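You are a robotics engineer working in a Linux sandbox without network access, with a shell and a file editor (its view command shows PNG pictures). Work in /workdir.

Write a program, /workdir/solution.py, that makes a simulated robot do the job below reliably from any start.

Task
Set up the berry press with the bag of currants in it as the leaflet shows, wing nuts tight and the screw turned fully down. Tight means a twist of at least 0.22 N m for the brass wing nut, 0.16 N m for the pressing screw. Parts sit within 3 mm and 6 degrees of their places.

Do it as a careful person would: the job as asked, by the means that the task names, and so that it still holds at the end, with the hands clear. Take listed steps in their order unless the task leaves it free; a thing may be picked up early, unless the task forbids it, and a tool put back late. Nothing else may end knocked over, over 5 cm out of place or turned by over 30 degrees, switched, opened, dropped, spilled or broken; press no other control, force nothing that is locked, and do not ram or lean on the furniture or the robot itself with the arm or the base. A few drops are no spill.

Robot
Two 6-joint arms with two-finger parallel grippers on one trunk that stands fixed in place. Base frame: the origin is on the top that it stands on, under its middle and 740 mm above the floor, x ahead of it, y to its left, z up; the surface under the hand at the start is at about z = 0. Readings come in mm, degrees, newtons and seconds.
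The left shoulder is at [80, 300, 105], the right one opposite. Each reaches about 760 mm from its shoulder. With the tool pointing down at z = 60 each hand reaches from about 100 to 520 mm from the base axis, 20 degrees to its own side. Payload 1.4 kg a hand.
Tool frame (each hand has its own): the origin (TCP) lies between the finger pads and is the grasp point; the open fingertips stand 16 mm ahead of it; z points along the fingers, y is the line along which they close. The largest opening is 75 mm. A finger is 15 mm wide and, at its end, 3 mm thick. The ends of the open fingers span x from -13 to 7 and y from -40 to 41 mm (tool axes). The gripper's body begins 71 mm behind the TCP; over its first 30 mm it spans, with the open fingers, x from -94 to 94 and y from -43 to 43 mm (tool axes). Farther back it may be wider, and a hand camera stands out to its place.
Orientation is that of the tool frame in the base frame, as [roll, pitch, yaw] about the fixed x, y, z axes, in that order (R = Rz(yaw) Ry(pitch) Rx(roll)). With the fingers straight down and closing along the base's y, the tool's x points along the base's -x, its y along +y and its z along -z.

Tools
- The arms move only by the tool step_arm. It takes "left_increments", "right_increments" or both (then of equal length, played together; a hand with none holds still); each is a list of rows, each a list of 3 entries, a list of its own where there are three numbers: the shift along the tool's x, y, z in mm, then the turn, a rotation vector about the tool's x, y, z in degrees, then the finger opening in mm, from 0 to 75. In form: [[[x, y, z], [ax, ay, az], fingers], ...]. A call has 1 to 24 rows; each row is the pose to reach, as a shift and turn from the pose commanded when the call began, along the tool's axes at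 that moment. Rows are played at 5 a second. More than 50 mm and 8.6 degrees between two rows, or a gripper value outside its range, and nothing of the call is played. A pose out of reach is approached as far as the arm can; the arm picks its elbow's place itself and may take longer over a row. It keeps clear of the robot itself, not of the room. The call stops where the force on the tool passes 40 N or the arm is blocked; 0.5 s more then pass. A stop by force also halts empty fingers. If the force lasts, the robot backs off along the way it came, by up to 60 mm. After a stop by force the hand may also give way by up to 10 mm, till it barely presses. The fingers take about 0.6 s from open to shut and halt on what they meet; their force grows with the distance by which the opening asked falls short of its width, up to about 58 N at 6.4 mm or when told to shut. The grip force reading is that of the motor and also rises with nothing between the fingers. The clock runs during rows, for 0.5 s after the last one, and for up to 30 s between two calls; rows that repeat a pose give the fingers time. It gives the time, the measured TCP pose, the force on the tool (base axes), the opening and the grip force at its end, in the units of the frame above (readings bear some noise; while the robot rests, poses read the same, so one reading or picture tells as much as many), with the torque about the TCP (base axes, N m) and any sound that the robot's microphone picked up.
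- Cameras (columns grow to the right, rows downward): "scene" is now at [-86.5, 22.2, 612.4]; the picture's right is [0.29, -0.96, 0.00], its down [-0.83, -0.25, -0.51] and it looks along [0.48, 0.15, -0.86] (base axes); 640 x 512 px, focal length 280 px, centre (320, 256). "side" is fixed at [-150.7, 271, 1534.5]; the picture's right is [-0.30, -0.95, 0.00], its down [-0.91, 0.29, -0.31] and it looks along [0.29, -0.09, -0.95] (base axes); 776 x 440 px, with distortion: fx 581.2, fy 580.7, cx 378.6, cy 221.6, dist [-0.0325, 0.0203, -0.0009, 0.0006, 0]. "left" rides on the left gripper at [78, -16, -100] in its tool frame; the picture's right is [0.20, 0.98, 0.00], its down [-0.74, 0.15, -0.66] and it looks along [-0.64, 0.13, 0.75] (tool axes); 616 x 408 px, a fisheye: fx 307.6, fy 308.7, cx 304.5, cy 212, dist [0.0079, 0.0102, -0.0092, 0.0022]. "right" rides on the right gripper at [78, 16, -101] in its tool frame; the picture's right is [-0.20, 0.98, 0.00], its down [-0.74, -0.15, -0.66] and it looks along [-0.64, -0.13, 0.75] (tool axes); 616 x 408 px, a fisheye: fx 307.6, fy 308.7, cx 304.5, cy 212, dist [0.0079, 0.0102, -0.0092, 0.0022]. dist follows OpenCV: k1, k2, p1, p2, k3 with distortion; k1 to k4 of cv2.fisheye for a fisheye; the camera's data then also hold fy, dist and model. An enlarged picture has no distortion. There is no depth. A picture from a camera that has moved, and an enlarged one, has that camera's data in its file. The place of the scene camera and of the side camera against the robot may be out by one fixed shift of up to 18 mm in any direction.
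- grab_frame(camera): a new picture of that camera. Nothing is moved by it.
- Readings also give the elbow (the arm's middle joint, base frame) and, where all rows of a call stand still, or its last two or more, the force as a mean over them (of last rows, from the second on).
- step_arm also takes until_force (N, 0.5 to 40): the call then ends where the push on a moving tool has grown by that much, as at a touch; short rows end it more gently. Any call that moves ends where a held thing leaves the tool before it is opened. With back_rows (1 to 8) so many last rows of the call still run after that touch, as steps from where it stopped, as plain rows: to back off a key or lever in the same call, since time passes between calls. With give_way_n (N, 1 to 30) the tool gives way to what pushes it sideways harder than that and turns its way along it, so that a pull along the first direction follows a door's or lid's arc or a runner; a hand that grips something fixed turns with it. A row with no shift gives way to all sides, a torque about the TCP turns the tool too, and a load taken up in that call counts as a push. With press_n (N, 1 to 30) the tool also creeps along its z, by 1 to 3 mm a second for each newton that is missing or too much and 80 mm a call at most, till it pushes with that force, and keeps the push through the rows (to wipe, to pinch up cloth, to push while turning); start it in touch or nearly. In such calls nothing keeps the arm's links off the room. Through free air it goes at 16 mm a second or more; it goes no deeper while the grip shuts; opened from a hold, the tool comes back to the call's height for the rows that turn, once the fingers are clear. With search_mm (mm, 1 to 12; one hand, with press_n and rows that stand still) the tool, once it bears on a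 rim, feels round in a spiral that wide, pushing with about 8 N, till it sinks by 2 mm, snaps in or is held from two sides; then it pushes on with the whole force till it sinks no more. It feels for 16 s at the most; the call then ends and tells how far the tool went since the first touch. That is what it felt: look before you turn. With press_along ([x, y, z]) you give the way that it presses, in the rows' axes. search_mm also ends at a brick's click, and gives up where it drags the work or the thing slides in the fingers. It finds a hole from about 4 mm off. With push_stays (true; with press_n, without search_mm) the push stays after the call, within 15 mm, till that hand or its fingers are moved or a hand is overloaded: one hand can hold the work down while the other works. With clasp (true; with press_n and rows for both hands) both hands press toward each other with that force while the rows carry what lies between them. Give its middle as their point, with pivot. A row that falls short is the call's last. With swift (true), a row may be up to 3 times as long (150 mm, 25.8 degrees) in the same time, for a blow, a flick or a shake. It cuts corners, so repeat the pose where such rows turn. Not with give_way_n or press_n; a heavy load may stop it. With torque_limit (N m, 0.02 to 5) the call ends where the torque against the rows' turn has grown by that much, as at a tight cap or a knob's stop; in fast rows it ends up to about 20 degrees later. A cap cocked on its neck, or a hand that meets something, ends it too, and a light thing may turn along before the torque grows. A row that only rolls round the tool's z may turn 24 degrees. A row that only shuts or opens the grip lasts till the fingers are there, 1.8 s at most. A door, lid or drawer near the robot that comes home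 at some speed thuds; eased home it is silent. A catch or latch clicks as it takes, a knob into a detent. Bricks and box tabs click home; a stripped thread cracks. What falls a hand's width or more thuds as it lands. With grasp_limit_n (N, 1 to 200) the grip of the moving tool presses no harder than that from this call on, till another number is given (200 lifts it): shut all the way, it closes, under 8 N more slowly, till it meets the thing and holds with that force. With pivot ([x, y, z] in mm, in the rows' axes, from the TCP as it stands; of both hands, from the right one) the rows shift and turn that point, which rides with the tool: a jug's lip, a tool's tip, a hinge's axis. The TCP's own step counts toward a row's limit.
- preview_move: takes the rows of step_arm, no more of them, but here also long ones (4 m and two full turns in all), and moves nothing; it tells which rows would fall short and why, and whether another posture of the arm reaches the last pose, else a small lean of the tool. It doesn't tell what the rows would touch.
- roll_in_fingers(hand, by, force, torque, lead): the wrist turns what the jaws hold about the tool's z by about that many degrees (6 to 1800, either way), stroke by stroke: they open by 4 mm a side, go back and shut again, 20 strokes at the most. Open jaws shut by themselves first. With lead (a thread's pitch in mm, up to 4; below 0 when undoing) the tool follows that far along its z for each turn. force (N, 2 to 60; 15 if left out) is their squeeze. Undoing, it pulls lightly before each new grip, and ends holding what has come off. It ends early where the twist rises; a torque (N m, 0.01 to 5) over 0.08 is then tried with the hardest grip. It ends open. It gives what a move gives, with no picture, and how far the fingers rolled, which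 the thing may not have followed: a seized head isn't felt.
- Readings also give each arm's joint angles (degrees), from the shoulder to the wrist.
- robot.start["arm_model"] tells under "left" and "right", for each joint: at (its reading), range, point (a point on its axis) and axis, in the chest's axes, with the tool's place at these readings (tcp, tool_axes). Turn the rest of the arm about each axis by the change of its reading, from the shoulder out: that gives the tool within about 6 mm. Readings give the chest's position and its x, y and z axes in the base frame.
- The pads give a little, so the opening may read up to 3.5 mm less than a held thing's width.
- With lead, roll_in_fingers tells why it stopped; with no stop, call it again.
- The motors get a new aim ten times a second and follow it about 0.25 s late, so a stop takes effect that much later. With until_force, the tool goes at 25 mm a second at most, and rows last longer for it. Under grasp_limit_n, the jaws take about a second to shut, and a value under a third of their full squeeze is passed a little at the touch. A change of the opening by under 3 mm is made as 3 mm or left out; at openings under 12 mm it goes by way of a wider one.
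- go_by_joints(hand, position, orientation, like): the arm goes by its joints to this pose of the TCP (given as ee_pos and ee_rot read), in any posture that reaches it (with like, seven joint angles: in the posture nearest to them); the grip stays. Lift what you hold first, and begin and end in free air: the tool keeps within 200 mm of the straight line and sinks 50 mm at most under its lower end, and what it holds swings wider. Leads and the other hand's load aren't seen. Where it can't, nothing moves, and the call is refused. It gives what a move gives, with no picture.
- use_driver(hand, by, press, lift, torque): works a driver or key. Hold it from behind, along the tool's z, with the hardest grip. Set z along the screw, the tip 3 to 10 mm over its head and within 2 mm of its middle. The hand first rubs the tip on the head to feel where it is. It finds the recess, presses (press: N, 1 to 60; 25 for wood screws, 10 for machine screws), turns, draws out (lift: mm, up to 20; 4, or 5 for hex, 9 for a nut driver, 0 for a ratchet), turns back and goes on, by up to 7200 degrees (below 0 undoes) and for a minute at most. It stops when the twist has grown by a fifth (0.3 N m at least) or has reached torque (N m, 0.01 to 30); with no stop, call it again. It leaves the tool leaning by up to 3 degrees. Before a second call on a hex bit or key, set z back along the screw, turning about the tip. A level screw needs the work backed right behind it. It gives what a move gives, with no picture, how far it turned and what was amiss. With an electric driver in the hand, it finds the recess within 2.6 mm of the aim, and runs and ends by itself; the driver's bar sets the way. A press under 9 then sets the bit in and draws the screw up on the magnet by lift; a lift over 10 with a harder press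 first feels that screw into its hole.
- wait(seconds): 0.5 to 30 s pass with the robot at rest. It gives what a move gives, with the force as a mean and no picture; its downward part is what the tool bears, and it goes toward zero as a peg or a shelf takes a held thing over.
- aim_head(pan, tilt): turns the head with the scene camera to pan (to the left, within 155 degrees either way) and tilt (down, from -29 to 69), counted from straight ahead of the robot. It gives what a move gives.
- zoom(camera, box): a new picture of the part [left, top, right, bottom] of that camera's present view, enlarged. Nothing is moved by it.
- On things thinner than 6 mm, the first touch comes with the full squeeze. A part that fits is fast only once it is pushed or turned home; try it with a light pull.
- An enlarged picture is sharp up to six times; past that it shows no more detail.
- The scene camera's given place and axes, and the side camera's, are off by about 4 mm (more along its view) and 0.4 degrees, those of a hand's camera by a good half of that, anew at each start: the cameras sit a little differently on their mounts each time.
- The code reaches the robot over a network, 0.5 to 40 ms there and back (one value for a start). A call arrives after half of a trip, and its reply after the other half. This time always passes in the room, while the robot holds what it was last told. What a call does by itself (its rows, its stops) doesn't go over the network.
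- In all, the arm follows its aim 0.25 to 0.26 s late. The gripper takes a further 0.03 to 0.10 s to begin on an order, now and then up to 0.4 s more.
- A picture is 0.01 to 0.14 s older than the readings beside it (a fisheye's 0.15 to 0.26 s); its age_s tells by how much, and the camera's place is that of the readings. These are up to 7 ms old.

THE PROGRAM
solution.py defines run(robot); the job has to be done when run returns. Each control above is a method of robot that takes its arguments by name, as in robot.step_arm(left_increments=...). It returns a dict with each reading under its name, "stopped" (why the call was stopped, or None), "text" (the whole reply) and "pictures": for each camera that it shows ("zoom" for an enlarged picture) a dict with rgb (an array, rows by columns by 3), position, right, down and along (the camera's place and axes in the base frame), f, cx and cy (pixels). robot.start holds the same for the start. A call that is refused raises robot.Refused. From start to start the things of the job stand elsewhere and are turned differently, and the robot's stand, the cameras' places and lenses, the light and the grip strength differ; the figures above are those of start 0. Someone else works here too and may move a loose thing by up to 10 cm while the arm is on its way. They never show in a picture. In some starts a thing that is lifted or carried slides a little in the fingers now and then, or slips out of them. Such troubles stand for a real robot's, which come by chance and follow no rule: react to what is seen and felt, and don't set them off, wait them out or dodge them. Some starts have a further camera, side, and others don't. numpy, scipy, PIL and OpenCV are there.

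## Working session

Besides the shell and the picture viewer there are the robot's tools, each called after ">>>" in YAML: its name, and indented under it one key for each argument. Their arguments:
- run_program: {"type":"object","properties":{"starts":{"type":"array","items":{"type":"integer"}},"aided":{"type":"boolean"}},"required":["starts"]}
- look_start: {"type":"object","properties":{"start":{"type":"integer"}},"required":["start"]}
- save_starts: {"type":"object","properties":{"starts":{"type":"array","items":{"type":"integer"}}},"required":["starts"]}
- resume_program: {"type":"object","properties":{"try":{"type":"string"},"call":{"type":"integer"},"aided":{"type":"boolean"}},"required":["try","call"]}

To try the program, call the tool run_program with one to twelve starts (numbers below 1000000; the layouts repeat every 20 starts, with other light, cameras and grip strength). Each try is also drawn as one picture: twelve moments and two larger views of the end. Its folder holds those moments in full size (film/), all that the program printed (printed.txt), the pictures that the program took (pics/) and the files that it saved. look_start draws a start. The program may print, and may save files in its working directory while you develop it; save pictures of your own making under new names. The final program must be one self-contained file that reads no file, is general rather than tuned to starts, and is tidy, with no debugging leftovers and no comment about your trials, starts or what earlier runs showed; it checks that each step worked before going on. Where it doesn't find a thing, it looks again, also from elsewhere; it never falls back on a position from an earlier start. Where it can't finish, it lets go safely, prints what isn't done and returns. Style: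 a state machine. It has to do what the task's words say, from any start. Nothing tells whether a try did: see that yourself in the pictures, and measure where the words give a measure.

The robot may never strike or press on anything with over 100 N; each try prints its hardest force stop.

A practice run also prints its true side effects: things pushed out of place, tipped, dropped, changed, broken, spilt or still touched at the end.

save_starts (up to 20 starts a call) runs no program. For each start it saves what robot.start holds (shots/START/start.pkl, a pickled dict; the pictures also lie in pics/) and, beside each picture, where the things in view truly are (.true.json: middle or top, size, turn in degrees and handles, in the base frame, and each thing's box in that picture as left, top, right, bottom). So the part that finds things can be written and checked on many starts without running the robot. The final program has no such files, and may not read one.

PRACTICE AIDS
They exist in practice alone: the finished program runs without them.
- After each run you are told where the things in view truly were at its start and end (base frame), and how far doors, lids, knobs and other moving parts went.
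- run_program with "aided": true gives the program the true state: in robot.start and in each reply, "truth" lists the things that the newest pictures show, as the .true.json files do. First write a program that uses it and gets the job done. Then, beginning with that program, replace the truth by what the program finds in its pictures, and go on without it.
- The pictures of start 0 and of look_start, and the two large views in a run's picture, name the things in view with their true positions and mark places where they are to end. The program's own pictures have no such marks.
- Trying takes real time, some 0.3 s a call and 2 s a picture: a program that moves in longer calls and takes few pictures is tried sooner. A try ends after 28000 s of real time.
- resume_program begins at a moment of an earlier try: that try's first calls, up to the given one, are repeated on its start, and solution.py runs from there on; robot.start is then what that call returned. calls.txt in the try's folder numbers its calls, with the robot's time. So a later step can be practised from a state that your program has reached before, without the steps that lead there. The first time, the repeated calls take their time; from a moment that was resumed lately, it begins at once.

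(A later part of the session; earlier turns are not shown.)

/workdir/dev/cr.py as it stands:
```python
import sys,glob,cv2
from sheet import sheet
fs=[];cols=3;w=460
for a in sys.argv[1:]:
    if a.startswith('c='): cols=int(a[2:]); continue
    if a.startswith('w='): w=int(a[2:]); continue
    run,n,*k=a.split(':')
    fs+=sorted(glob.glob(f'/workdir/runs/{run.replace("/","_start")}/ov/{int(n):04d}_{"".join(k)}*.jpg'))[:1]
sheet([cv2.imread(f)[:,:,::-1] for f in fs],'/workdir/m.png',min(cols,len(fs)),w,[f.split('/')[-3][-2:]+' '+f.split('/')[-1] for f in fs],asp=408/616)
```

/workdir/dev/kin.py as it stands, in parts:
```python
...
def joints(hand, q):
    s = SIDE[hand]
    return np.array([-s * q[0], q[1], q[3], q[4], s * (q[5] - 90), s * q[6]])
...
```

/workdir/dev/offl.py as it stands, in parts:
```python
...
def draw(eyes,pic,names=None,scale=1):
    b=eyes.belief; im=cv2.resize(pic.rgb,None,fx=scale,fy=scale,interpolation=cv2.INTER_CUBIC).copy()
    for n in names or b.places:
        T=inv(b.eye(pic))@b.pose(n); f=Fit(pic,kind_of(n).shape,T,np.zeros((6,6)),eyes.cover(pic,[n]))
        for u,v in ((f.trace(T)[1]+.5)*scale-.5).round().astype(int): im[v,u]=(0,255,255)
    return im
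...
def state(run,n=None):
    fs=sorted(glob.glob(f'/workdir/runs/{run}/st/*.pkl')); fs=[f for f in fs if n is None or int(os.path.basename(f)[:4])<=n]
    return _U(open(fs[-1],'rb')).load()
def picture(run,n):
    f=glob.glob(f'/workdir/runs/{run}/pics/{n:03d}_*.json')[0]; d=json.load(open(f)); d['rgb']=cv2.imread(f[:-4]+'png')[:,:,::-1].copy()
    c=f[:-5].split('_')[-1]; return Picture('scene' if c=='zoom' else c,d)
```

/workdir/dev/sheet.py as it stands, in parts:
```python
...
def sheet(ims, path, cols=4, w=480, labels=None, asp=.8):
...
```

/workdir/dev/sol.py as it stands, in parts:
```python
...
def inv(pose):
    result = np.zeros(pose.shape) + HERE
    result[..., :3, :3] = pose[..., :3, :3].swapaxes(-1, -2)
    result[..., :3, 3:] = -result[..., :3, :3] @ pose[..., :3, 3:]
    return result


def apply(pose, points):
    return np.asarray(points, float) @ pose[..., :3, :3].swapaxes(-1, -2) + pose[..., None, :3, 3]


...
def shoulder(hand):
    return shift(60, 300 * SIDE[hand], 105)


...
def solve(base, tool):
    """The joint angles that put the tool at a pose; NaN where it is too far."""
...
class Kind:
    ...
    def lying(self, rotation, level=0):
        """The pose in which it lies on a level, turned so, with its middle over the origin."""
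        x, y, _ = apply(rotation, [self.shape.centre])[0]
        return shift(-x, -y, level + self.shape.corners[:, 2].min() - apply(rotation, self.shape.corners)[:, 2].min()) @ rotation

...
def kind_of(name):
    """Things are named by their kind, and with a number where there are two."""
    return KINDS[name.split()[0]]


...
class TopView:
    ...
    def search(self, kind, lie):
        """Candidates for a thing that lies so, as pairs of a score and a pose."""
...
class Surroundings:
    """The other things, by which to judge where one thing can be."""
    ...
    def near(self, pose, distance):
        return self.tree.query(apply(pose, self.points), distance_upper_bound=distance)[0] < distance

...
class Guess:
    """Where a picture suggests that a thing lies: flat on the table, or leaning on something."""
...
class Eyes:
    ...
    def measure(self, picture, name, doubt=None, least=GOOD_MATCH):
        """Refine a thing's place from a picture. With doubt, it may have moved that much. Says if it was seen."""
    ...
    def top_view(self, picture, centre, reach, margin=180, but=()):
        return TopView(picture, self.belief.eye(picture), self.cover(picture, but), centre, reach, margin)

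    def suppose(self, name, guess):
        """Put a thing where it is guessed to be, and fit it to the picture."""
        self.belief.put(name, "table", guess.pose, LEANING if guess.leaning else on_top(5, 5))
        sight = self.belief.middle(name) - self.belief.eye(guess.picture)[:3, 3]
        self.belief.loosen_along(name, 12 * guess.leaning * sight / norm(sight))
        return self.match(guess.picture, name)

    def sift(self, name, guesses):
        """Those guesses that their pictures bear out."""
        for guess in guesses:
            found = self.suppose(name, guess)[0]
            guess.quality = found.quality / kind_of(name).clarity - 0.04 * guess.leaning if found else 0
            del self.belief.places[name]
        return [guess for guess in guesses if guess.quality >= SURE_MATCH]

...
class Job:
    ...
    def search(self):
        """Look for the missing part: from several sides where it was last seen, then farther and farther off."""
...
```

```bash
cd /workdir/dev; sed -n 120,330p src/c_vision.py
```

```text
    Along a contour's tangent the body lies to the left in the picture.
    """
    eye = inv(pose)[:3, 3]
    facing = ((eye - shape.corners[shape.faces[:, 0]]) * shape.normals).sum(1) > 0
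    first, second = facing[shape.edges[:, 2]], facing[shape.edges[:, 3]]
    shown = (first != second) | (first & (shape.edges[:, 4] > 0))
    start, end = shape.corners[shape.edges[shown, :2]].swapaxes(0, 1)
    rays = (start + end) / 2 - eye
    across = np.cross(rays, end - start)
    senses = np.where((across * shape.normals[shape.edges[shown, 2:4]].sum(1)).sum(1) > 0, 1, -1)
    lengths = norm(across) / norm(rays) + 1e-9
    total = np.r_[0, np.cumsum(lengths)]
    marks = np.arange(spacing / 2, total[-1], spacing)
    edge = np.searchsorted(total, marks) - 1
    tangents = (end - start)[edge]
    points = start[edge] + tangents * ((marks - total[edge]) / lengths[edge])[:, None]
    seen = ~hidden(apply(pose, points), [(shape, pose)])
    return points[seen], (tangents * (senses[edge] / norm(tangents))[:, None])[seen], (first != second)[shown][edge][seen]


@dataclass
class Match:
    """A body's pose in a picture, the information on its twist, and the share of its edges that were found."""
    pose: np.ndarray
    information: np.ndarray
    quality: float
    points: int


class Fit:
    """Fits a shape to a picture, near an expected pose with a given covariance of its twist."""

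    def __init__(self, picture, shape, pose, covariance, covered):
        self.picture, self.shape, self.pose, self.covered = picture, shape, pose, covered
        self.covariance = covariance + 1e-6 * np.eye(6)
        distance = norm(apply(pose, [shape.centre]))[0]
        self.spacing = max(2.5 * distance / picture.focal[0], shape.radius / 45)
        self.expected = self.trace(pose)

    def trace(self, pose):
        """The visible edge points, their pixels, their outward normals in the picture, and which are contours."""
        points, tangents, contours = outline(self.shape, pose, self.spacing)
        seen = apply(pose, points)
        pixels = self.picture.project(seen)
        keep = self.picture.shows(pixels) & (seen[:, 2] > 15)
        keep[keep] = ~self.covered(seen[keep])
        along = self.picture.project(apply(pose, (points + 0.05 * tangents)[keep])) - pixels[keep]
        return points[keep], pixels[keep], along[:, ::-1] * (-1, 1) / (norm(along)[:, None] + 1e-12), contours[keep]

    def guesses(self):
        """The best twists on a lattice over the ways in which the body's picture is uncertain."""
        points, pixels, normals, _ = self.expected
        if len(points) < 12:
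            return []
        some = slice(None, None, len(points) // 150 + 1)
        points, pixels, normals = points[some], pixels[some], normals[some]
        root = np.linalg.cholesky(self.covariance)
        motion = self.picture.motion(self.pose, points) @ root
        _, spreads, modes = np.linalg.svd(np.einsum("ni,nij->nj", normals, motion) / np.sqrt(len(points)), False)
        if spreads[0] < 1:
            return [np.zeros(6)]
        step = 1.5
        while np.prod(2 * np.round(3.2 * spreads / step) + 1) > 30000:
            step *= 1.15
        counts = np.round(3.2 * spreads / step)
        lattice = np.stack(np.meshgrid(*[np.arange(-n, n + 1) * step / s for n, s in zip(counts, spreads + 1e-9)]), -1)
        lattice = lattice.reshape(-1, 6)
        lattice = lattice[norm(lattice) < 4]
        moved = (lattice @ modes).astype(np.float32) @ motion.reshape(-1, 6).T.astype(np.float32)
        moved = np.clip(moved.reshape(len(lattice), -1, 2) + (pixels + 0.5).astype(np.float32), 0, self.picture.size - 1)
        moved = moved.astype(np.int32)
        scores = self.picture.edges[edge_bin(normals), moved[..., 1], moved[..., 0]].mean(1) - 0.003 * norm(lattice) ** 2
        found, least = [], scores.max() - 0.06
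        while len(found) < 3 and scores.max() > least:
            best = lattice[scores.argmax()]
            found.append(root @ (best @ modes))
            scores[norm((lattice - best) * spreads) < 2.5 * step] = -1
        return found

    def refine(self, guess):
        """Fit the twist, and with it how much fatter than it is the body shows."""
        prior = block_diag(np.linalg.inv(self.covariance), 1 / FATNESS ** 2)
        for widths in ((3, 2), (1.4, 1), (0.8, 0.8)):
            pose = self.pose @ twist(guess)
            points, pixels, normals, contours = self.trace(pose)
            if len(points) < 12:
                return None
            slopes = np.c_[np.einsum("ni,nij->nj", normals, self.picture.motion(pose, points)), contours]
            offsets, clarity = self.picture.crossings(pixels, normals, int(3 * widths[0] + 2))
            change = np.zeros(7)
            for width in np.repeat(widths, 4):
                misses = offsets - (slopes @ change)[:, None]
                votes = clarity * np.exp(-0.5 * (misses / width) ** 2)
                weights = 1 / (votes.sum(1) + 0.15) / max(width, 1) ** 2
                information = slopes.T @ (slopes * (weights * votes.sum(1))[:, None])
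                pull = slopes.T @ (weights * (votes * misses).sum(1))
                change += np.linalg.solve(information + prior, pull - prior @ (np.r_[guess, 0] + change))
            guess = untwist(inv(self.pose) @ pose @ twist(change[:6]))
        information = information[:6, :6] - np.outer(information[6, :6], information[6, :6]) / (information + prior)[6, 6]
        unbiased = np.linalg.solve(information + 0.05 * np.eye(6), prior[:6, :6] @ guess)
        quality = (clarity * (abs(misses) < 1.2)).max(1).sum() / max(len(points), 0.7 * len(self.expected[0]))
        return Match(self.pose @ twist(guess + unbiased), information, quality, len(points))

    def best(self):
        matches = filter(None, map(self.refine, self.guesses()))
        return max(matches, key=lambda match: match.quality, default=None)


def colour_maps(rgb):
    """How much each pixel has of each colour, judged against the wood of the table."""
    red, green, blue = np.moveaxis(np.log(cv2.blur(rgb, (3, 3)) + np.float32(8)), -1, 0)
    tints = np.stack([green - red, blue - green, (red + green + blue) / 3])
    wood = (abs(tints[:2] + 0.3) < 0.2).all(0)
    if wood.any():
        wood &= tints[2] >= np.percentile(tints[2][wood], 40)
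        tints -= np.median(tints[:, wood], 1)[:, None, None]
    greener, bluer, lighter = tints
    excess = (greener - 0.35, np.minimum(bluer - greener, bluer) - 0.14, -bluer - 0.33,
              np.minimum(-lighter - 0.3, 0.22 - greener),
              np.minimum.reduce([-lighter - 0.1, greener + bluer - 0.08, 0.4 - greener]),
              np.minimum.reduce([greener - 0.12, bluer - 0.1, lighter + 0.4]))
    return np.clip(0.5 + 6 * np.stack(excess), 0, 1)


@cache
def template(shape, bearing, height):
    """Edge points, points along their tangents and surface points of a body, seen from a direction in its own axes."""
    pose = inv(shift(*shape.centre) @ turn(Z, bearing) @ turn(Y, -height) @ shift(600))
    points, tangents, _ = outline(shape, pose, shape.radius / 15)
    surface = shape.cloud(shape.radius / 6)
    surface = surface[~hidden(apply(pose, surface), [(shape, pose)])]
    some, few = (np.linspace(0, len(rows) - 1, count).astype(int) for rows, count in ((points, 72), (surface, 24)))
    return np.vstack([points[some], points[some] + tangents[some], surface[few]])


class TopView:
    """A picture laid flat on the table, in which things are sought at every place and turn within a square."""
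    SIZE, LEVEL, CELL, STEP = 528, 15, 120, 4
    FULL, UNSEEN = 100, 22

    def __init__(self, picture, eye, covered, centre, reach, margin):
        self.picture, self.eye, self.centre, self.reach = picture, eye[:3, 3], np.array(centre[:2]), reach
        self.corner, self.pixel = self.centre - reach - margin, 2 * (reach + margin) / self.SIZE
        axis = np.arange(self.SIZE) * self.pixel
        points = apply(inv(eye) @ shift(*self.corner, self.LEVEL), np.stack(np.meshgrid(axis, axis, [0]), -1)[:, :, 0])
        pixels = picture.project(points).astype(np.float32)
        edges = edge_maps(cv2.remap(picture.image, pixels, None, cv2.INTER_LINEAR), 3)
        colours = [cv2.remap(layer, pixels, None, cv2.INTER_LINEAR) for layer in picture.colours]
        self.maps = np.round(self.FULL * np.concatenate([edges, colours])).astype(np.int8)
        self.maps[:, ~picture.shows(pixels, 3)] = self.UNSEEN
        self.rays = 1.2 * points[2::5, 2::5]
        self.hide(covered)

    def hide(self, covered):
        """Leave out what something else covers."""
        unseen = covered(self.rays.reshape(-1, 3)).reshape(self.rays.shape[:2]).astype(np.uint8)
        unseen = cv2.resize(unseen, self.maps.shape[1:], interpolation=cv2.INTER_NEAREST)
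        self.maps[:, cv2.dilate(unseen, np.ones((5, 5), np.uint8)) > 0] = self.UNSEEN

    def seen_at(self, point, height):
        """The place at a height that lies in line with a point, from the eye."""
        return (self.eye + (point - self.eye) * (self.eye[2] - height) / (self.eye[2] - point[2]))[:2]

    def search(self, kind, lie):
        """Candidates for a thing that lies so, as pairs of a score and a pose."""
        count = int(np.ceil(2 * self.reach / self.CELL))
        offsets = (np.arange(count) + 0.5) * 2 * self.reach / count - self.reach
        found = []
        for offset in itertools.product(offsets, offsets):
            cell = self.centre + offset
            span = self.reach / count + kind.shape.radius
            low, high = (np.maximum((cell + side * span - self.corner) / self.pixel, 0).astype(int) for side in (-1, 1))
            colour = self.maps[EDGE_BINS + COLOURS.index(kind.colour or "dark"), low[1]:high[1], low[0]:high[0]]
            if (colour > 0.6 * self.FULL).sum() * self.pixel ** 2 > 0.05 * kind.shape.radius ** 2:
                found += self.search_cell(kind, lie, np.r_[cell, kind.shape.centre[2]], self.reach / count)
        return found

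    def search_cell(self, kind, lie, point, reach):
        """The two best candidates whose middles show near a point."""
        middle = apply(lie, [kind.shape.centre])[0]
        cell = self.seen_at(point, middle[2])
        period = kind.period if abs(lie[2, 2]) > 0.999 else 360
        poses = turn(Z, np.linspace(0, period, int(period * min(kind.shape.radius, 100) / 400) + 1, endpoint=False)) @ lie
        eye = self.eye - (*cell, 0)
        x, y, z = ((eye - middle) @ poses[:, :3, :3]).T
        templates = np.array([template(kind.shape, round(bearing / 20) * 20 % 360, round(height / 14) * 14) for
                              bearing, height in np.degrees([np.arctan2(y, x), np.arctan2(z, np.hypot(x, y))]).T])
        points = apply(poses, templates)
        scale = (eye[2] - self.LEVEL) / np.maximum(eye[2] - points[..., 2:], 30)
        flat = eye[:2] + (points[..., :2] - eye[:2]) * scale
        layers = EDGE_BINS + kind.colours(templates)
        layers[:, 72:144] = edge_bin((flat[:, 72:144] - flat[:, :72])[..., ::-1] * (-1, 1))
        steps = np.arange(-reach, reach + self.STEP, self.STEP)
        index = ((flat + cell - self.corner)[:, 72:, :, None] + scale[:, 72:, :, None] * steps) / self.pixel + 0.5
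        index = np.clip(index, 0, self.SIZE - 1).astype(np.int32)
        rows = ((layers[:, 72:, None] * self.SIZE + index[:, :, 1]) * self.SIZE).astype(np.int32)
        scores = np.empty((len(poses), len(steps), len(steps)))
        for k in range(len(poses)):
            values = self.maps.take(rows[k, :, None, :] + index[k, :, 0, :, None])
            edges, colour = (part.sum(0, np.int16) / (len(part) * self.FULL) for part in (values[:72], values[72:]))
            scores[k] = edges * (np.minimum(0.4 + colour, 1) if kind.colour else 1)
        found = []
        for _ in range(2):
            k, i, j = np.unravel_index(scores.argmax(), scores.shape)
            found.append((scores[k, i, j], shift(cell[0] + steps[i], cell[1] + steps[j]) @ poses[k]))
            scores[:, np.hypot(*np.ix_(steps - steps[i], steps - steps[j])) < 25] = -1
        return found
```

```bash
cd /workdir/dev; grep -n -B3 -A1 "identify screw" /workdir/runs/038_start52/log.txt | cut -d: -f2- | sed -n 1,400p | grep -E "step_arm" | cut -c1-140 | head -12; ls /workdir/runs/038_start52/pics | grep png | head -50 | tr '\n' ' '; cat sheet.py
```

```text
54-[53 80]   > step_arm r 9r -137.5 -158.1 -59.8 | 23.5 -22.2 -48.9 g75  @ 340.4 -224.9 173.3 F 2.8 1.0 2.5 M 0.01 0.06 -0.01 gap 75.0 0.0  
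58-[55 82]   > step_arm r 6r 33.9 -209.3 -5.3 | 12.1 1.4 27.3 g75  @ 361.2 -437.6 175.0 F -3.5 0.9 -2.9 M -0.02 0.00 -0.01 gap 75.0 0.0  
64-[57 85]   > step_arm r 8r 72.4 -179.2 -13.2 | 11.8 0.6 47.4 g75  @ 245.2 -588.0 169.9 F -1.7 1.1 -0.7 M 0.01 0.02 0.05 gap 75.0 0.1  
66-[59 87]   > step_arm r 6r 162.5 -113.0 -70.4 | 10.9 -1.2 28.7 g75  @ 65.6 -483.5 174.3 F 0.4 -0.8 2.2 M -0.03 0.01 -0.02 gap 75.0 0.1  
68-[61 92]   > step_arm r 19r 53.4 64.3 -25.8 | -14.4 -25.2 -138.6 g75  @ 133.5 -429.0 182.7 F 0.6 0.2 1.2 M 0.03 -0.02 -0.06 gap 75.0 0.0  
73-[63 97]   > step_arm r 23r 426.2 82.1 -58.5 | 55.7 38.0 150.8 g75  @ -214.9 -695.2 179.5 F 3.3 4.0 -2.4 M 0.02 0.00 -0.01 gap 75.0 0.0  
79-[66 104]   > step_arm l 6r 9.3 180.1 -26.1 | -19.3 0.6 -16.5 g75  @ 359.7 424.1 167.9 F -3.6 -0.7 -1.7 M -0.06 0.04 0.06 gap 75.0 0.0  
83-[68 107]   > step_arm l 8r 76.7 172.6 -6.9 | -10.7 1.6 -48.1 g75  @ 257.2 579.8 172.4 F -0.3 0.1 1.0 M -0.01 0.06 0.00 gap 75.0 0.0  
85-[70 109]   > step_arm l 6r 172.6 104.5 -58.1 | -4.6 -0.1 -34.5 g75  @ 73.9 478.7 171.5 F -0.1 1.5 2.4 M 0.06 0.07 0.00 gap 75.0 0.1  
105-[79 127]   > step_arm l 12r -92.6 -50.8 23.9 | 19.4 11.8 -77.9 g75  @ 439.4 364.2 176.0 F -2.7 -1.6 -0.9 M 0.02 0.06 -0.01 gap 75.0 0.2 
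174-[119 191]   > step_arm l 14r -73.8 81.2 31.9 | 0.2 0.3 -100.1 g75  @ 269.8 367.9 151.3 F 1.6 0.5 0.8 M 0.00 0.05 -0.02 gap 74.9 0.0  
247-[163 268]   > step_arm l 14r -50.4 8.5 36.8 | 11.6 12.4 -97.6 g75  @ 265.0 380.2 152.3 F -1.4 -0.4 2.1 M 0.00 0.05 -0.02 gap 75.0 0.1  
000_left.png 000_right.png 000_scene.png 000_side.png 007_zoom.png 008_zoom.png 009_zoom.png 010_zoom.png 012_scene.png 013_zoom.png 014_zoom.png 015_zoom.png 016_zoom.png 018_scene.png 019_zoom.png 020_zoom.png 021_zoom.png 022_zoom.png 024_scene.png 025_zoom.png 026_zoom.png 027_zoom.png 030_scene.png 031_zoom.png 035_left.png 037_left.png 040_left.png 042_left.png 045_left.png 052_right.png 055_right.png 057_right.png 060_right.png 062_right.png 064_right.png 067_right.png 069_right.png 071_right.png 074_right.png 078_left.png 081_left.png 083_left.png 085_left.png 088_left.png 090_left.png 094_left.png 096_left.png 100_left.png 102_left.png 104_left.png import numpy as np, cv2
def sheet(ims, path, cols=4, w=480, labels=None, asp=.8):
    tiles=[]
    h=int(w*asp)
    for k,im in enumerate(ims):
        s=min(w/im.shape[1],h/im.shape[0]); t=cv2.resize(im,None,fx=s,fy=s,interpolation=cv2.INTER_AREA)
        T=np.zeros((h,w,3),np.uint8); T[:t.shape[0],:t.shape[1]]=t[:h,:w]
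        if labels is not None: cv2.putText(T,str(labels[k]),(4,16),0,.55,(0,0,0),3); cv2.putText(T,str(labels[k]),(4,16),0,.55,(255,255,0),1)
        tiles.append(T)
    while len(tiles)%cols: tiles.append(np.zeros_like(tiles[0]))
    W=np.vstack([np.hstack(tiles[i:i+cols]) for i in range(0,len(tiles),cols)])
    cv2.imwrite(path,W[:,:,::-1])
```

```bash
cd /workdir/dev; python3 - <<'EOF'
import cv2
from sheet import sheet
fs=['019_zoom','020_zoom','021_zoom','022_zoom','055_right','057_right']
sheet([cv2.imread(f'/workdir/runs/038_start52/pics/{f}.png')[:,:,::-1] for f in fs],'/workdir/m.png',3,460,fs)
EOF
```

```text
(no output)
```

View /workdir/m.png

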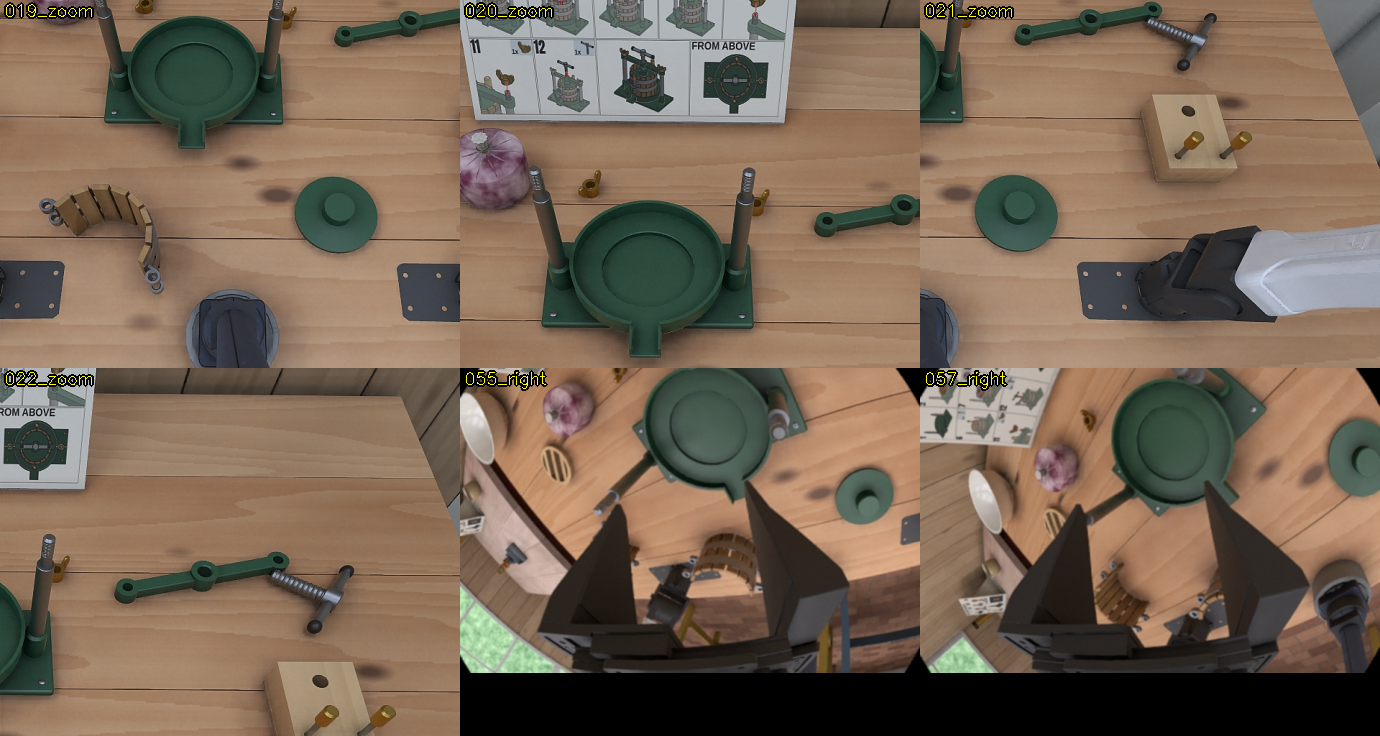

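```bash
cd /workdir/dev; ls /workdir/runs/038_start52/st | head -5; cat > t49.py <<'EOF'
from offl import *
import sys
def tryit(run,n,pic,name,centre,joints=None):
    j=state(run,n); b=j.belief; p=picture(run,pic); e=j.eyes
    if p.camera!='scene':
        st=p.stated@inv(MOUNT[p.camera]); b.joints[p.camera]=solve(shoulder(p.camera),st)
    b.places.pop(name,None)
    v=e.top_view(p,centre,150); k=kind_of(name); o=Surroundings(b,name)
    G=[Guess(s,T,p) for s,T in v.search(k,k.lying(k.rests[0]))]; G.sort(key=lambda g:-g.score)
    e.sift(name,G[:4])
    for g in G[:4]: print(f'{g.score:.2f} q{g.quality*k.clarity:.2f}',apply(g.pose,[k.shape.centre])[0],o.near(g.pose,5).mean().round(2))
    e.suppose(name,G[0]); e.measure(p,name,least=0); cv2.imwrite('/workdir/m.png',draw(e,p,[name,'yoke'],2)[:,:,::-1])
tryit('038_start52',30,22,'screw',(490,-300))
EOF
python3 t49.py
```

```text
0004_12.20_survey.pkl
0028_32.50_calibrate.pkl
0052_77.90_sweep.pkl
0071_108.90_plan.pkl
0073_113.90_grasp.pkl
0.46 q0.54 [ 444.77 -386.39    9.99] 0.02
0.32 q0.31 [ 444.77 -426.39    9.99] 0.0
0.27 q0.55 [ 436.77 -368.51    9.99] 0.0
0.23 q0.37 [ 482.65 -386.39    9.99] 0.09
```

```bash
cd /workdir/dev; grep -E "FORCED|discover|Trouble|== (audit|approach|set_aside|shove)" /workdir/runs/038_start50/log.txt | cut -c1-150 | tail -32; echo; grep -E "FORCED|discover|Trouble|== (audit|approach|set_aside|shove)" /workdir/runs/038_start51/log.txt | cut -c1-150 | tail -42
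```

```text
[544 873] == audit | right nut nut 1  wall 1130
[546 884] == approach | right nut nut 1 left lean 44 w39.46709007300815 cost 11.2 final False wall 1143
[554 908]     discover r nut 1 234.2 -55.2 0.0 FOUND 235.3 -51.1 8.8 tilt 130 1s
[559 919] == audit | right nut nut 1  wall 1173
[559 919] == shove | right nut nut 1  wall 1177
[572 960]     discover r nut 1 230.2 -55.3 0.0 FOUND 235.0 -51.6 8.8 tilt 130 1s
[577 971] == audit | right nut nut 1  wall 1220
[577 971] == shove | right nut nut 1  wall 1225
[590 1012]     discover r nut 1 232.5 -57.2 0.0 FOUND 228.1 -54.5 13.3 tilt 118 1s
[595 1024] == audit | right nut nut 1  wall 1270
[595 1024] == shove | right nut nut 1  wall 1275
[608 1065]     discover r nut 1 229.7 -59.5 0.0 FOUND 228.4 -59.4 16.2 tilt 142 1s
[613 1076] == audit | right nut nut 1  wall 1321
[613 1076] == approach | right nut nut 1 right lean 44 w39.46709007300815 cost 21.4 final False wall 1326
[619 1091] !! Trouble the right arm was stopped: stopped in row 3 (right hand): the force on the tool passed its limit at 51 N (the readings are from 
[624 1102] == shove | right nut nut 1  wall 1355
[636 1137]     discover r nut 1 228.5 -57.2 0.0 FOUND 233.0 -53.9 12.2 tilt 130 1s
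[641 1148] == audit | right nut nut 1  wall 1394
[641 1148] == approach | right nut nut 1 right lean 32 w39.46709007300815 cost 15.3 final False wall 1399
[645 1162] !! Trouble the right arm was stopped: stopped in row 4 (right hand): the force on the tool passed its limit at 45 N (the readings are from 
[650 1173] == approach | right nut nut 1 right lean 32 w39.46709007300815 cost 15.8 final False wall 1422
[656 1189] !! Trouble the right arm was stopped: stopped in row 5 (right hand): the force on the tool passed its limit at 43 N (the readings are from 
[661 1200] == approach | right nut nut 1 left lean -44 w39.46709007300815 cost 14.7 final False wall 1450
[669 1219] !! Trouble the left arm was stopped: stopped in row 3 (left hand): the force on the tool passed its limit at 52 N (the readings are from af
[674 1230] == shove | right nut nut 1  wall 1481
[686 1266]     discover r nut 1 228.9 -58.1 0.0 FOUND 232.0 -53.6 12.6 tilt 131 1s
[691 1277] == audit | right nut nut 1  wall 1521
[693 1287] == approach | right nut nut 1 left lean -44 w39.46709007300815 cost 15.0 final False wall 1532
[701 1300] !! Trouble the left arm was stopped: stopped in row 3 (left hand): the force on the tool passed its limit at 46 N (the readings are from af
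[706 1311] == shove | right nut nut 1  wall 1563
[715 1334]     discover r nut 1 230.6 -39.2 0.0 FOUND 235.7 -50.5 8.8 tilt 130 1s
[720 1345] == audit | right nut nut 1  wall 1592

[425 716] == approach | back pin pin 2 right lean 32 w14.8 cost 10.3 final False wall 969
[430 727]     discover r pin 2 472.6 -397.7 0.0 FOUND 471.5 -398.5 6.1 tilt 86 1s
[434 736] == audit | back pin pin 2  wall 994
[434 736] == approach | back pin pin 2 right lean 32 w14.8 cost 10.3 final False wall 997
[439 747]     discover r pin 2 472.8 -397.8 0.0 FOUND 476.5 -270.7 6.9 tilt 85 1s
[447 766]     discover s pin 2 472.8 -397.8 0.0 FOUND 472.7 -380.5 6.1 tilt 86 1s
[452 779] == audit | back pin pin 2  wall 1042
[452 779] == approach | back pin pin 2 right lean 16 w14.8 cost 11.9 final False wall 1045
[457 790]     discover r pin 2 473.1 -380.4 0.0 FOUND 462.5 -281.2 18.8 tilt 87 1s
[465 807]     discover s pin 2 473.1 -380.4 0.0 FOUND 473.0 -369.4 6.1 tilt 86 1s
[470 820] == audit | back pin pin 2  wall 1089
[470 820] == approach | back pin pin 2 right lean 56 w14.8 cost 12.0 final True wall 1093
[483 837] !! Trouble the right hand does not get to the pin
[489 848] == shove | back pin pin 2  wall 1131
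[497 868]     discover r pin 2 481.4 -410.7 -0.0 FOUND 483.1 -302.4 6.1 tilt 86 1s
[505 885]     discover s pin 2 481.4 -410.7 -0.0 FOUND 479.6 -400.4 6.1 tilt 86 1s
[509 897] == audit | back pin pin 2  wall 1181
[509 897] == approach | back pin pin 2 right lean 16 w14.8 cost 11.9 final False wall 1184
[514 907]     discover r pin 2 480.5 -400.5 0.0 FOUND 478.4 -396.8 6.1 tilt 86 1s
[518 916] == audit | back pin pin 2  wall 1204
[518 916] == approach | back pin pin 2 right lean 0 w14.8 cost 10.1 final False wall 1206
[523 931]     discover r pin 2 479.9 -398.5 0.0 FOUND 488.4 -300.1 0.9 tilt 92 1s
[531 948]     discover s pin 2 479.9 -398.5 0.0 FOUND 483.9 -304.1 6.1 tilt 86 1s
[536 961] == audit | back pin pin 2  wall 1251
[536 961] == approach | back pin pin 2 right lean 0 w14.8 cost 10.1 final False wall 1254
[549 977] !! Trouble the fingers shut to 0 mm, not on the pin
[557 992]     discover r pin 2 485.1 -304.1 0.0 FOUND 489.1 -306.0 14.0 tilt 84 1s
[565 1010]     discover s pin 2 485.1 -304.1 0.0 FOUND 322.2 -103.0 127.0 tilt 119 1s
[575 1030]     discover r pin 2 485.1 -304.1 0.0 FOUND 499.3 -312.2 6.1 tilt 86 1s
[579 1038] == audit | back pin pin 2  wall 1338
[579 1038] == approach | back pin pin 2 right lean 0 w14.8 cost 10.2 final False wall 1341
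[584 1049]     discover r pin 2 500.0 -308.7 0.0 FOUND 498.9 -304.9 6.1 tilt 86 1s
[588 1058] == audit | back pin pin 2  wall 1360
[588 1058] == approach | back pin pin 2 right lean 0 w14.8 cost 10.3 final False wall 1363
[593 1069]     discover r pin 2 499.9 -306.2 0.0 FOUND 486.8 -305.9 19.6 tilt 83 1s
[601 1086]     discover s pin 2 499.9 -306.2 0.0 FOUND 325.1 -108.8 143.0 tilt 156 1s
[611 1107]     discover r pin 2 499.9 -306.2 0.0 FOUND 543.7 -259.5 8.9 tilt 92 1s
[619 1122]     discover r pin 2 499.9 -306.2 0.0 FOUND 549.6 -146.9 6.2 tilt 85 1s
[631 1153]     discover l pin 2 499.9 -306.2 0.0 FOUND 479.1 -433.7 6.1 tilt 86 1s
[637 1174] == audit | back pin pin 2  wall 1465
[637 1174] == approach | back pin pin 2 right lean 48 w14.8 cost 7.2 final True wall 1467
[646 1183] !! Trouble the right arm was stopped: stopped in row 4 (right hand): the force on the tool passed its limit at 51 N (the readings are from 
```

```bash
cd /workdir/dev; grep -E "FORCED|discover|Trouble|== (audit|approach|set_aside|shove)" /workdir/runs/038_start51/log.txt | grep -A6 "back pin" | cut -c1-130 | head -12; python3 cr.py 038/50:554:nut1 038/50:559:nut1 038/50:613:nut1 038/51:430:pin2 038/51:434:pin2 038/51:447:pin2 c=3 w=500
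```

```text
[339 547] == approach | back pin pin 2 right lean 32 w14.8 cost 2.5 final True wall 776
[350 561]   > FORCED DROP @ 297.1 -290.7 197.2 gap 0.0
[350 561] !! Trouble the right arm was stopped: forced: held thing left
[358 570] == audit | back pin pin 2  wall 808
[360 577] == approach | back pin pin 2 left lean 40 w14.8 cost 2.4 final True wall 814
[368 604]     discover r holder 279.2 -373.9 0.0 FOUND 278.1 -373.3 20.1 tilt 0 2s
[373 613] == audit | back pin holder  wall 847
[375 618]     discover s pin 2 243.8 -338.9 0.0 FOUND 447.5 -361.7 6.1 tilt 86 1s
[380 630] == audit | back pin pin 2  wall 863
[380 630] == approach | back pin pin 2 right lean 56 w14.8 cost 9.8 final True wall 867
[394 648] !! Trouble the fingers shut to 8 mm, not on the pin
[403 664]     discover r pin 2 448.5 -366.6 0.0 FOUND 482.3 -270.2 6.1 tilt 86 1s
```

View /workdir/m.png

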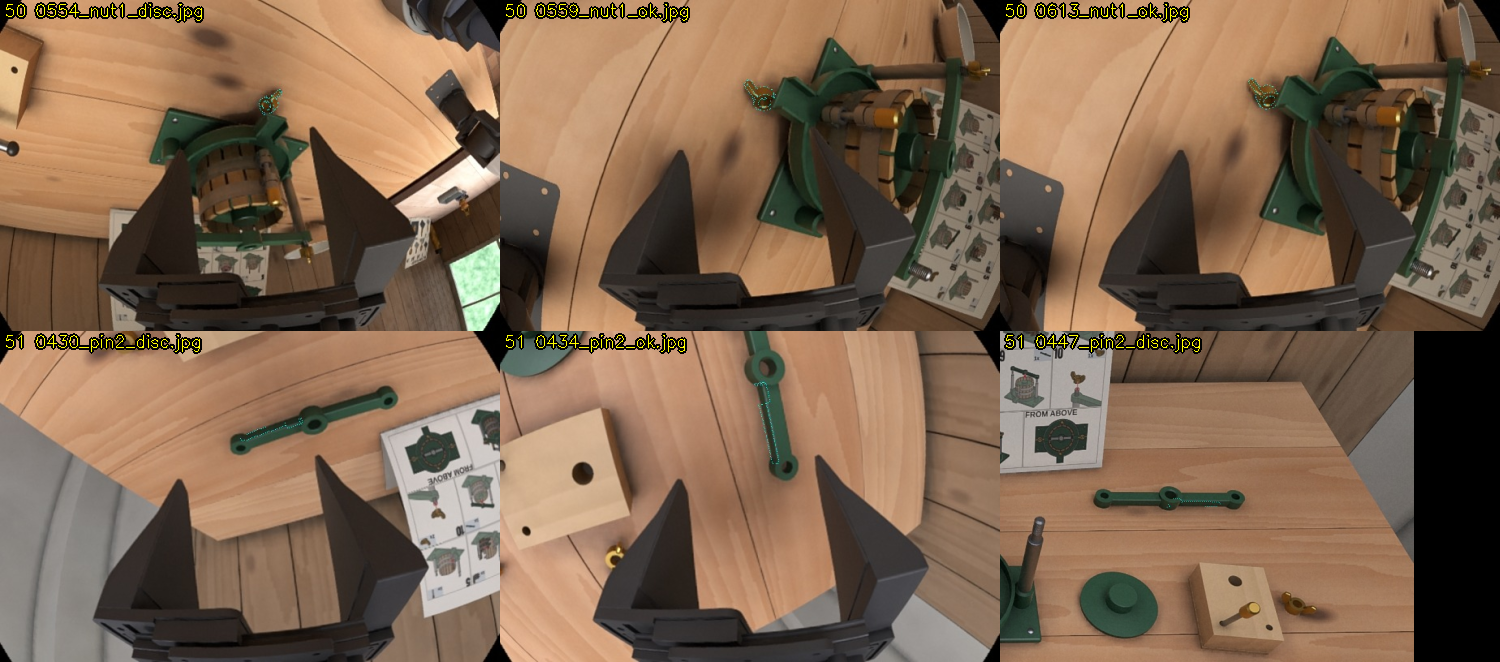

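```bash
cd /workdir/dev; W=170 ./lg 038_start51 350 380 'sift|>|identify|press OK' | grep -vE "see . (disc|bag|yoke|nut|screw|half)" | head -32; echo; W=190 ./lg 038_start50 559 572 'sift|identify|press OK|tint' | head -24
```

```text
[350 561] !! Trouble the right arm was stopped: forced: held thing left
[350 561] == recover | back pin pin 2 wall 795
[351 563] == hunt | back pin pin 2 wall 797
[351 563] == search | back pin pin 2 wall 797
[354 567] see r holder OK q0.74 n201 inn 1.8 -1.0 -0.8 -0.5 -0.9 0.4 | at 278.1 -374.0 0.0
[354 567] see r holder OK q0.74 n200 inn 0.2 -0.1 0.1 -0.3 -0.7 -0.1 | at 278.3 -373.7 0.0
[354 567] see r pin 2 NO q0.19 n57 inn -0.2 0.0 -0.1 -0.3 2.1 0.1 | at 237.5 -397.5 6.0
[354 567] see r pin 2 OK q0.63 n71 inn -1.0 -0.8 5.2 0.8 -7.3 -14.2 | at 243.0 -344.8 6.8
[354 567] tint pin 2 0.58
[354 567] tint nut 1 nan
[354 567] tint nut 2 nan
[356 569] see r pin 2 OK q0.71 n69 inn 1.1 -3.6 6.6 8.1 -5.2 -3.2 | at 246.6 -347.3 11.0
[356 569] tint pin 2 0.52
[358 570] see r pin 2 OK q0.70 n69 inn 1.3 -0.9 -0.1 -0.6 -1.0 -3.8 | at 246.2 -347.9 10.8
[358 570] tint pin 2 0.54
[358 570] == audit | back pin pin 2 wall 808
[358 570] == plan | back pin pin 2 wall 808
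[360 577] == approach | back pin pin 2 left lean 40 w14.8 cost 2.4 final True wall 814
[363 588] see l holder OK q0.81 n269 inn 1.1 1.1 -1.8 -0.1 0.1 -0.2 | at 279.2 -373.9 0.0
[363 588] see l pin 2 NO q0.19 n94 inn 0.1 -1.9 -3.3 -0.7 0.2 -0.5 | at 247.2 -348.9 10.8
[363 588] == hunt | back pin pin 2 wall 823
[363 588] == search | back pin holder wall 823
[368 604] see r holder OK q0.70 n256 inn 0.0 -0.2 0.2 -0.3 0.0 0.0 | at 278.1 -373.3 -0.0
[368 604] see r pin 2 NO q0.07 n65 inn -0.3 0.0 -0.0 0.1 -0.8 -0.5 | at 237.2 -396.9 6.0
[368 604] see r pin 2 NO q0.26 n56 inn -1.1 3.1 -3.1 -2.8 2.0 1.1 | at 243.5 -341.2 6.0
[368 604] discover r holder 279.2 -373.9 0.0 FOUND 278.1 -373.3 20.1 tilt 0 2s
[370 607] see r holder OK q0.77 n340 inn -13.1 4.0 -1.6 1.0 3.8 1.6 | at 283.1 -360.8 -1.2
[370 607] tint holder 1.00
[373 613] see r holder OK q0.67 n308 inn 10.4 -1.3 2.3 -0.7 -2.9 -1.6 | at 281.8 -365.9 -0.1
[373 613] tint holder 1.00
[373 613] == audit | back pin holder wall 847
[373 613] == plan | back pin holder wall 847

[559 919] see r nut 1 OK q0.58 n90 inn 0.7 1.8 -2.0 -0.6 -0.6 0.6 | press -113.3 -10.4 15.8 6.2 -161.4 -75.2
[559 919] == audit | right nut nut 1 wall 1173
[559 919] == plan | right nut nut 1 wall 1173
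[559 919] == shove | right nut nut 1 wall 1177
[560 930] >r 24r -12.9 -519.2 -470.6 | 41.7 -74.3 71.4 g75 @ -217.0 -690.3 179.5 F 3.5 4.6 -2.6 M -0.01 -0.04 0.00 gap 73.6 0.0 
[561 930] >r 1r 0.0 0.0 0.0 g75 @ -217.3 -690.5 178.9 F -1.8 -3.0 1.6 M -0.02 -0.05 0.03 gap 73.6 0.0 
[562 936] >l 24r 632.9 -194.4 -426.2 | 99.6 -9.1 113.6 g0 @ 376.0 180.9 99.2 F 2.5 -1.0 0.9 M -0.01 0.09 -0.04 gap 0.0 5.2 
[563 938] >l 9r 30.8 -229.8 -10.2 | 28.5 -4.6 16.7 g0 @ 251.8 -8.3 60.6 F -1.2 0.4 0.9 M 0.06 0.01 0.03 gap 0.0 4.7 
[564 938] see l nut 1 OK q0.69 n168 inn -0.9 1.2 0.8 0.0 3.0 -5.0 | press -112.6 -9.1 15.8 9.8 -160.2 -74.7
[565 940] >l 7r 31.7 1.8 29.7 | -0.1 -0.1 0.1 g0 @ 252.5 -9.5 17.1 F 0.2 -0.7 1.8 M 0.06 0.01 0.02 gap 0.0 4.4 
[566 942] >l 24r -33.9 -93.6 38.7 | -0.3 -0.3 0.6 g0 until_force=16 @ 247.5 -14.3 14.6 F 0.1 -0.9 -0.9 M 0.10 0.02 0.02 gap 0.0 4.3 STOP 5 (left hand): force
[567 944] >l 10r -31.5 9.3 -32.5 g0 @ 257.3 -9.7 61.8 F -0.7 -0.7 -1.5 M -0.04 -0.01 0.00 gap 0.0 4.7 
[567 944] == hunt | right nut nut 1 wall 1196
[567 944] == search | right nut nut 1 wall 1196
[568 950] >l 24r 169.9 383.4 -347.3 | -61.7 2.9 -65.1 g0 @ 390.8 510.0 158.4 F -3.2 -3.2 -3.4 M 0.06 -0.09 0.01 gap 0.0 4.6 
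[569 953] >l 17r 291.7 471.5 -303.6 | -61.5 -2.3 -70.2 g0 @ -211.6 693.6 182.2 F -1.6 2.2 0.8 M -0.05 -0.02 -0.02 gap 0.0 5.5 
[570 959] >r 24r 510.7 39.8 -418.9 | -79.3 16.0 -138.0 g75 @ 197.4 -173.2 174.8 F 1.7 -0.2 2.8 M -0.02 0.01 0.03 gap 73.6 0.1 
[571 960] >r 2r 20.9 22.3 -0.2 | -2.6 2.1 -7.0 g75 @ 166.5 -165.6 170.8 F 1.5 0.8 1.9 M 0.00 -0.04 0.04 gap 73.6 0.0 
[572 960] discover r nut 1 230.2 -55.3 0.0 FOUND 235.0 -51.6 8.8 tilt 130 1s
```

```bash
cd /workdir/dev; wc -l src/*; cat cfg.json; ls /workdir | head -80
```

```text
   184 src/a_geometry.py
   231 src/b_shapes.py
   328 src/c_vision.py
   172 src/d_belief.py
   469 src/e_planner.py
   156 src/f_rig.py
   267 src/g_eyes.py
    77 src/h_places.py
   674 src/i_job.py
  2558 total
{"draw": 1, "stop": 99, "states": ["survey", "calibrate", "sweep", "plan", "approach", "grasp", "carry", "fit", "release", "hunt", "search", "check", "prepare_nut", "wind", "tighten_nut", "prepare_screw", "stir", "tighten_screw", "leave", "recover", "set_aside", "give_up", "finish", "audit", "shove"], "keep": 0, "noturn": 1, "drops": {"grid": 0.5, "half": 0.7, "pin": 0.6, "bag": 0.6, "disc": 0.6, "yoke": 0.6, "nut": 0.6, "screw": 0.6}, "droprows": [2, 22]}dev
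m.png
m0.png
m1.png
pics
runs
shots
solution.py
start0
```

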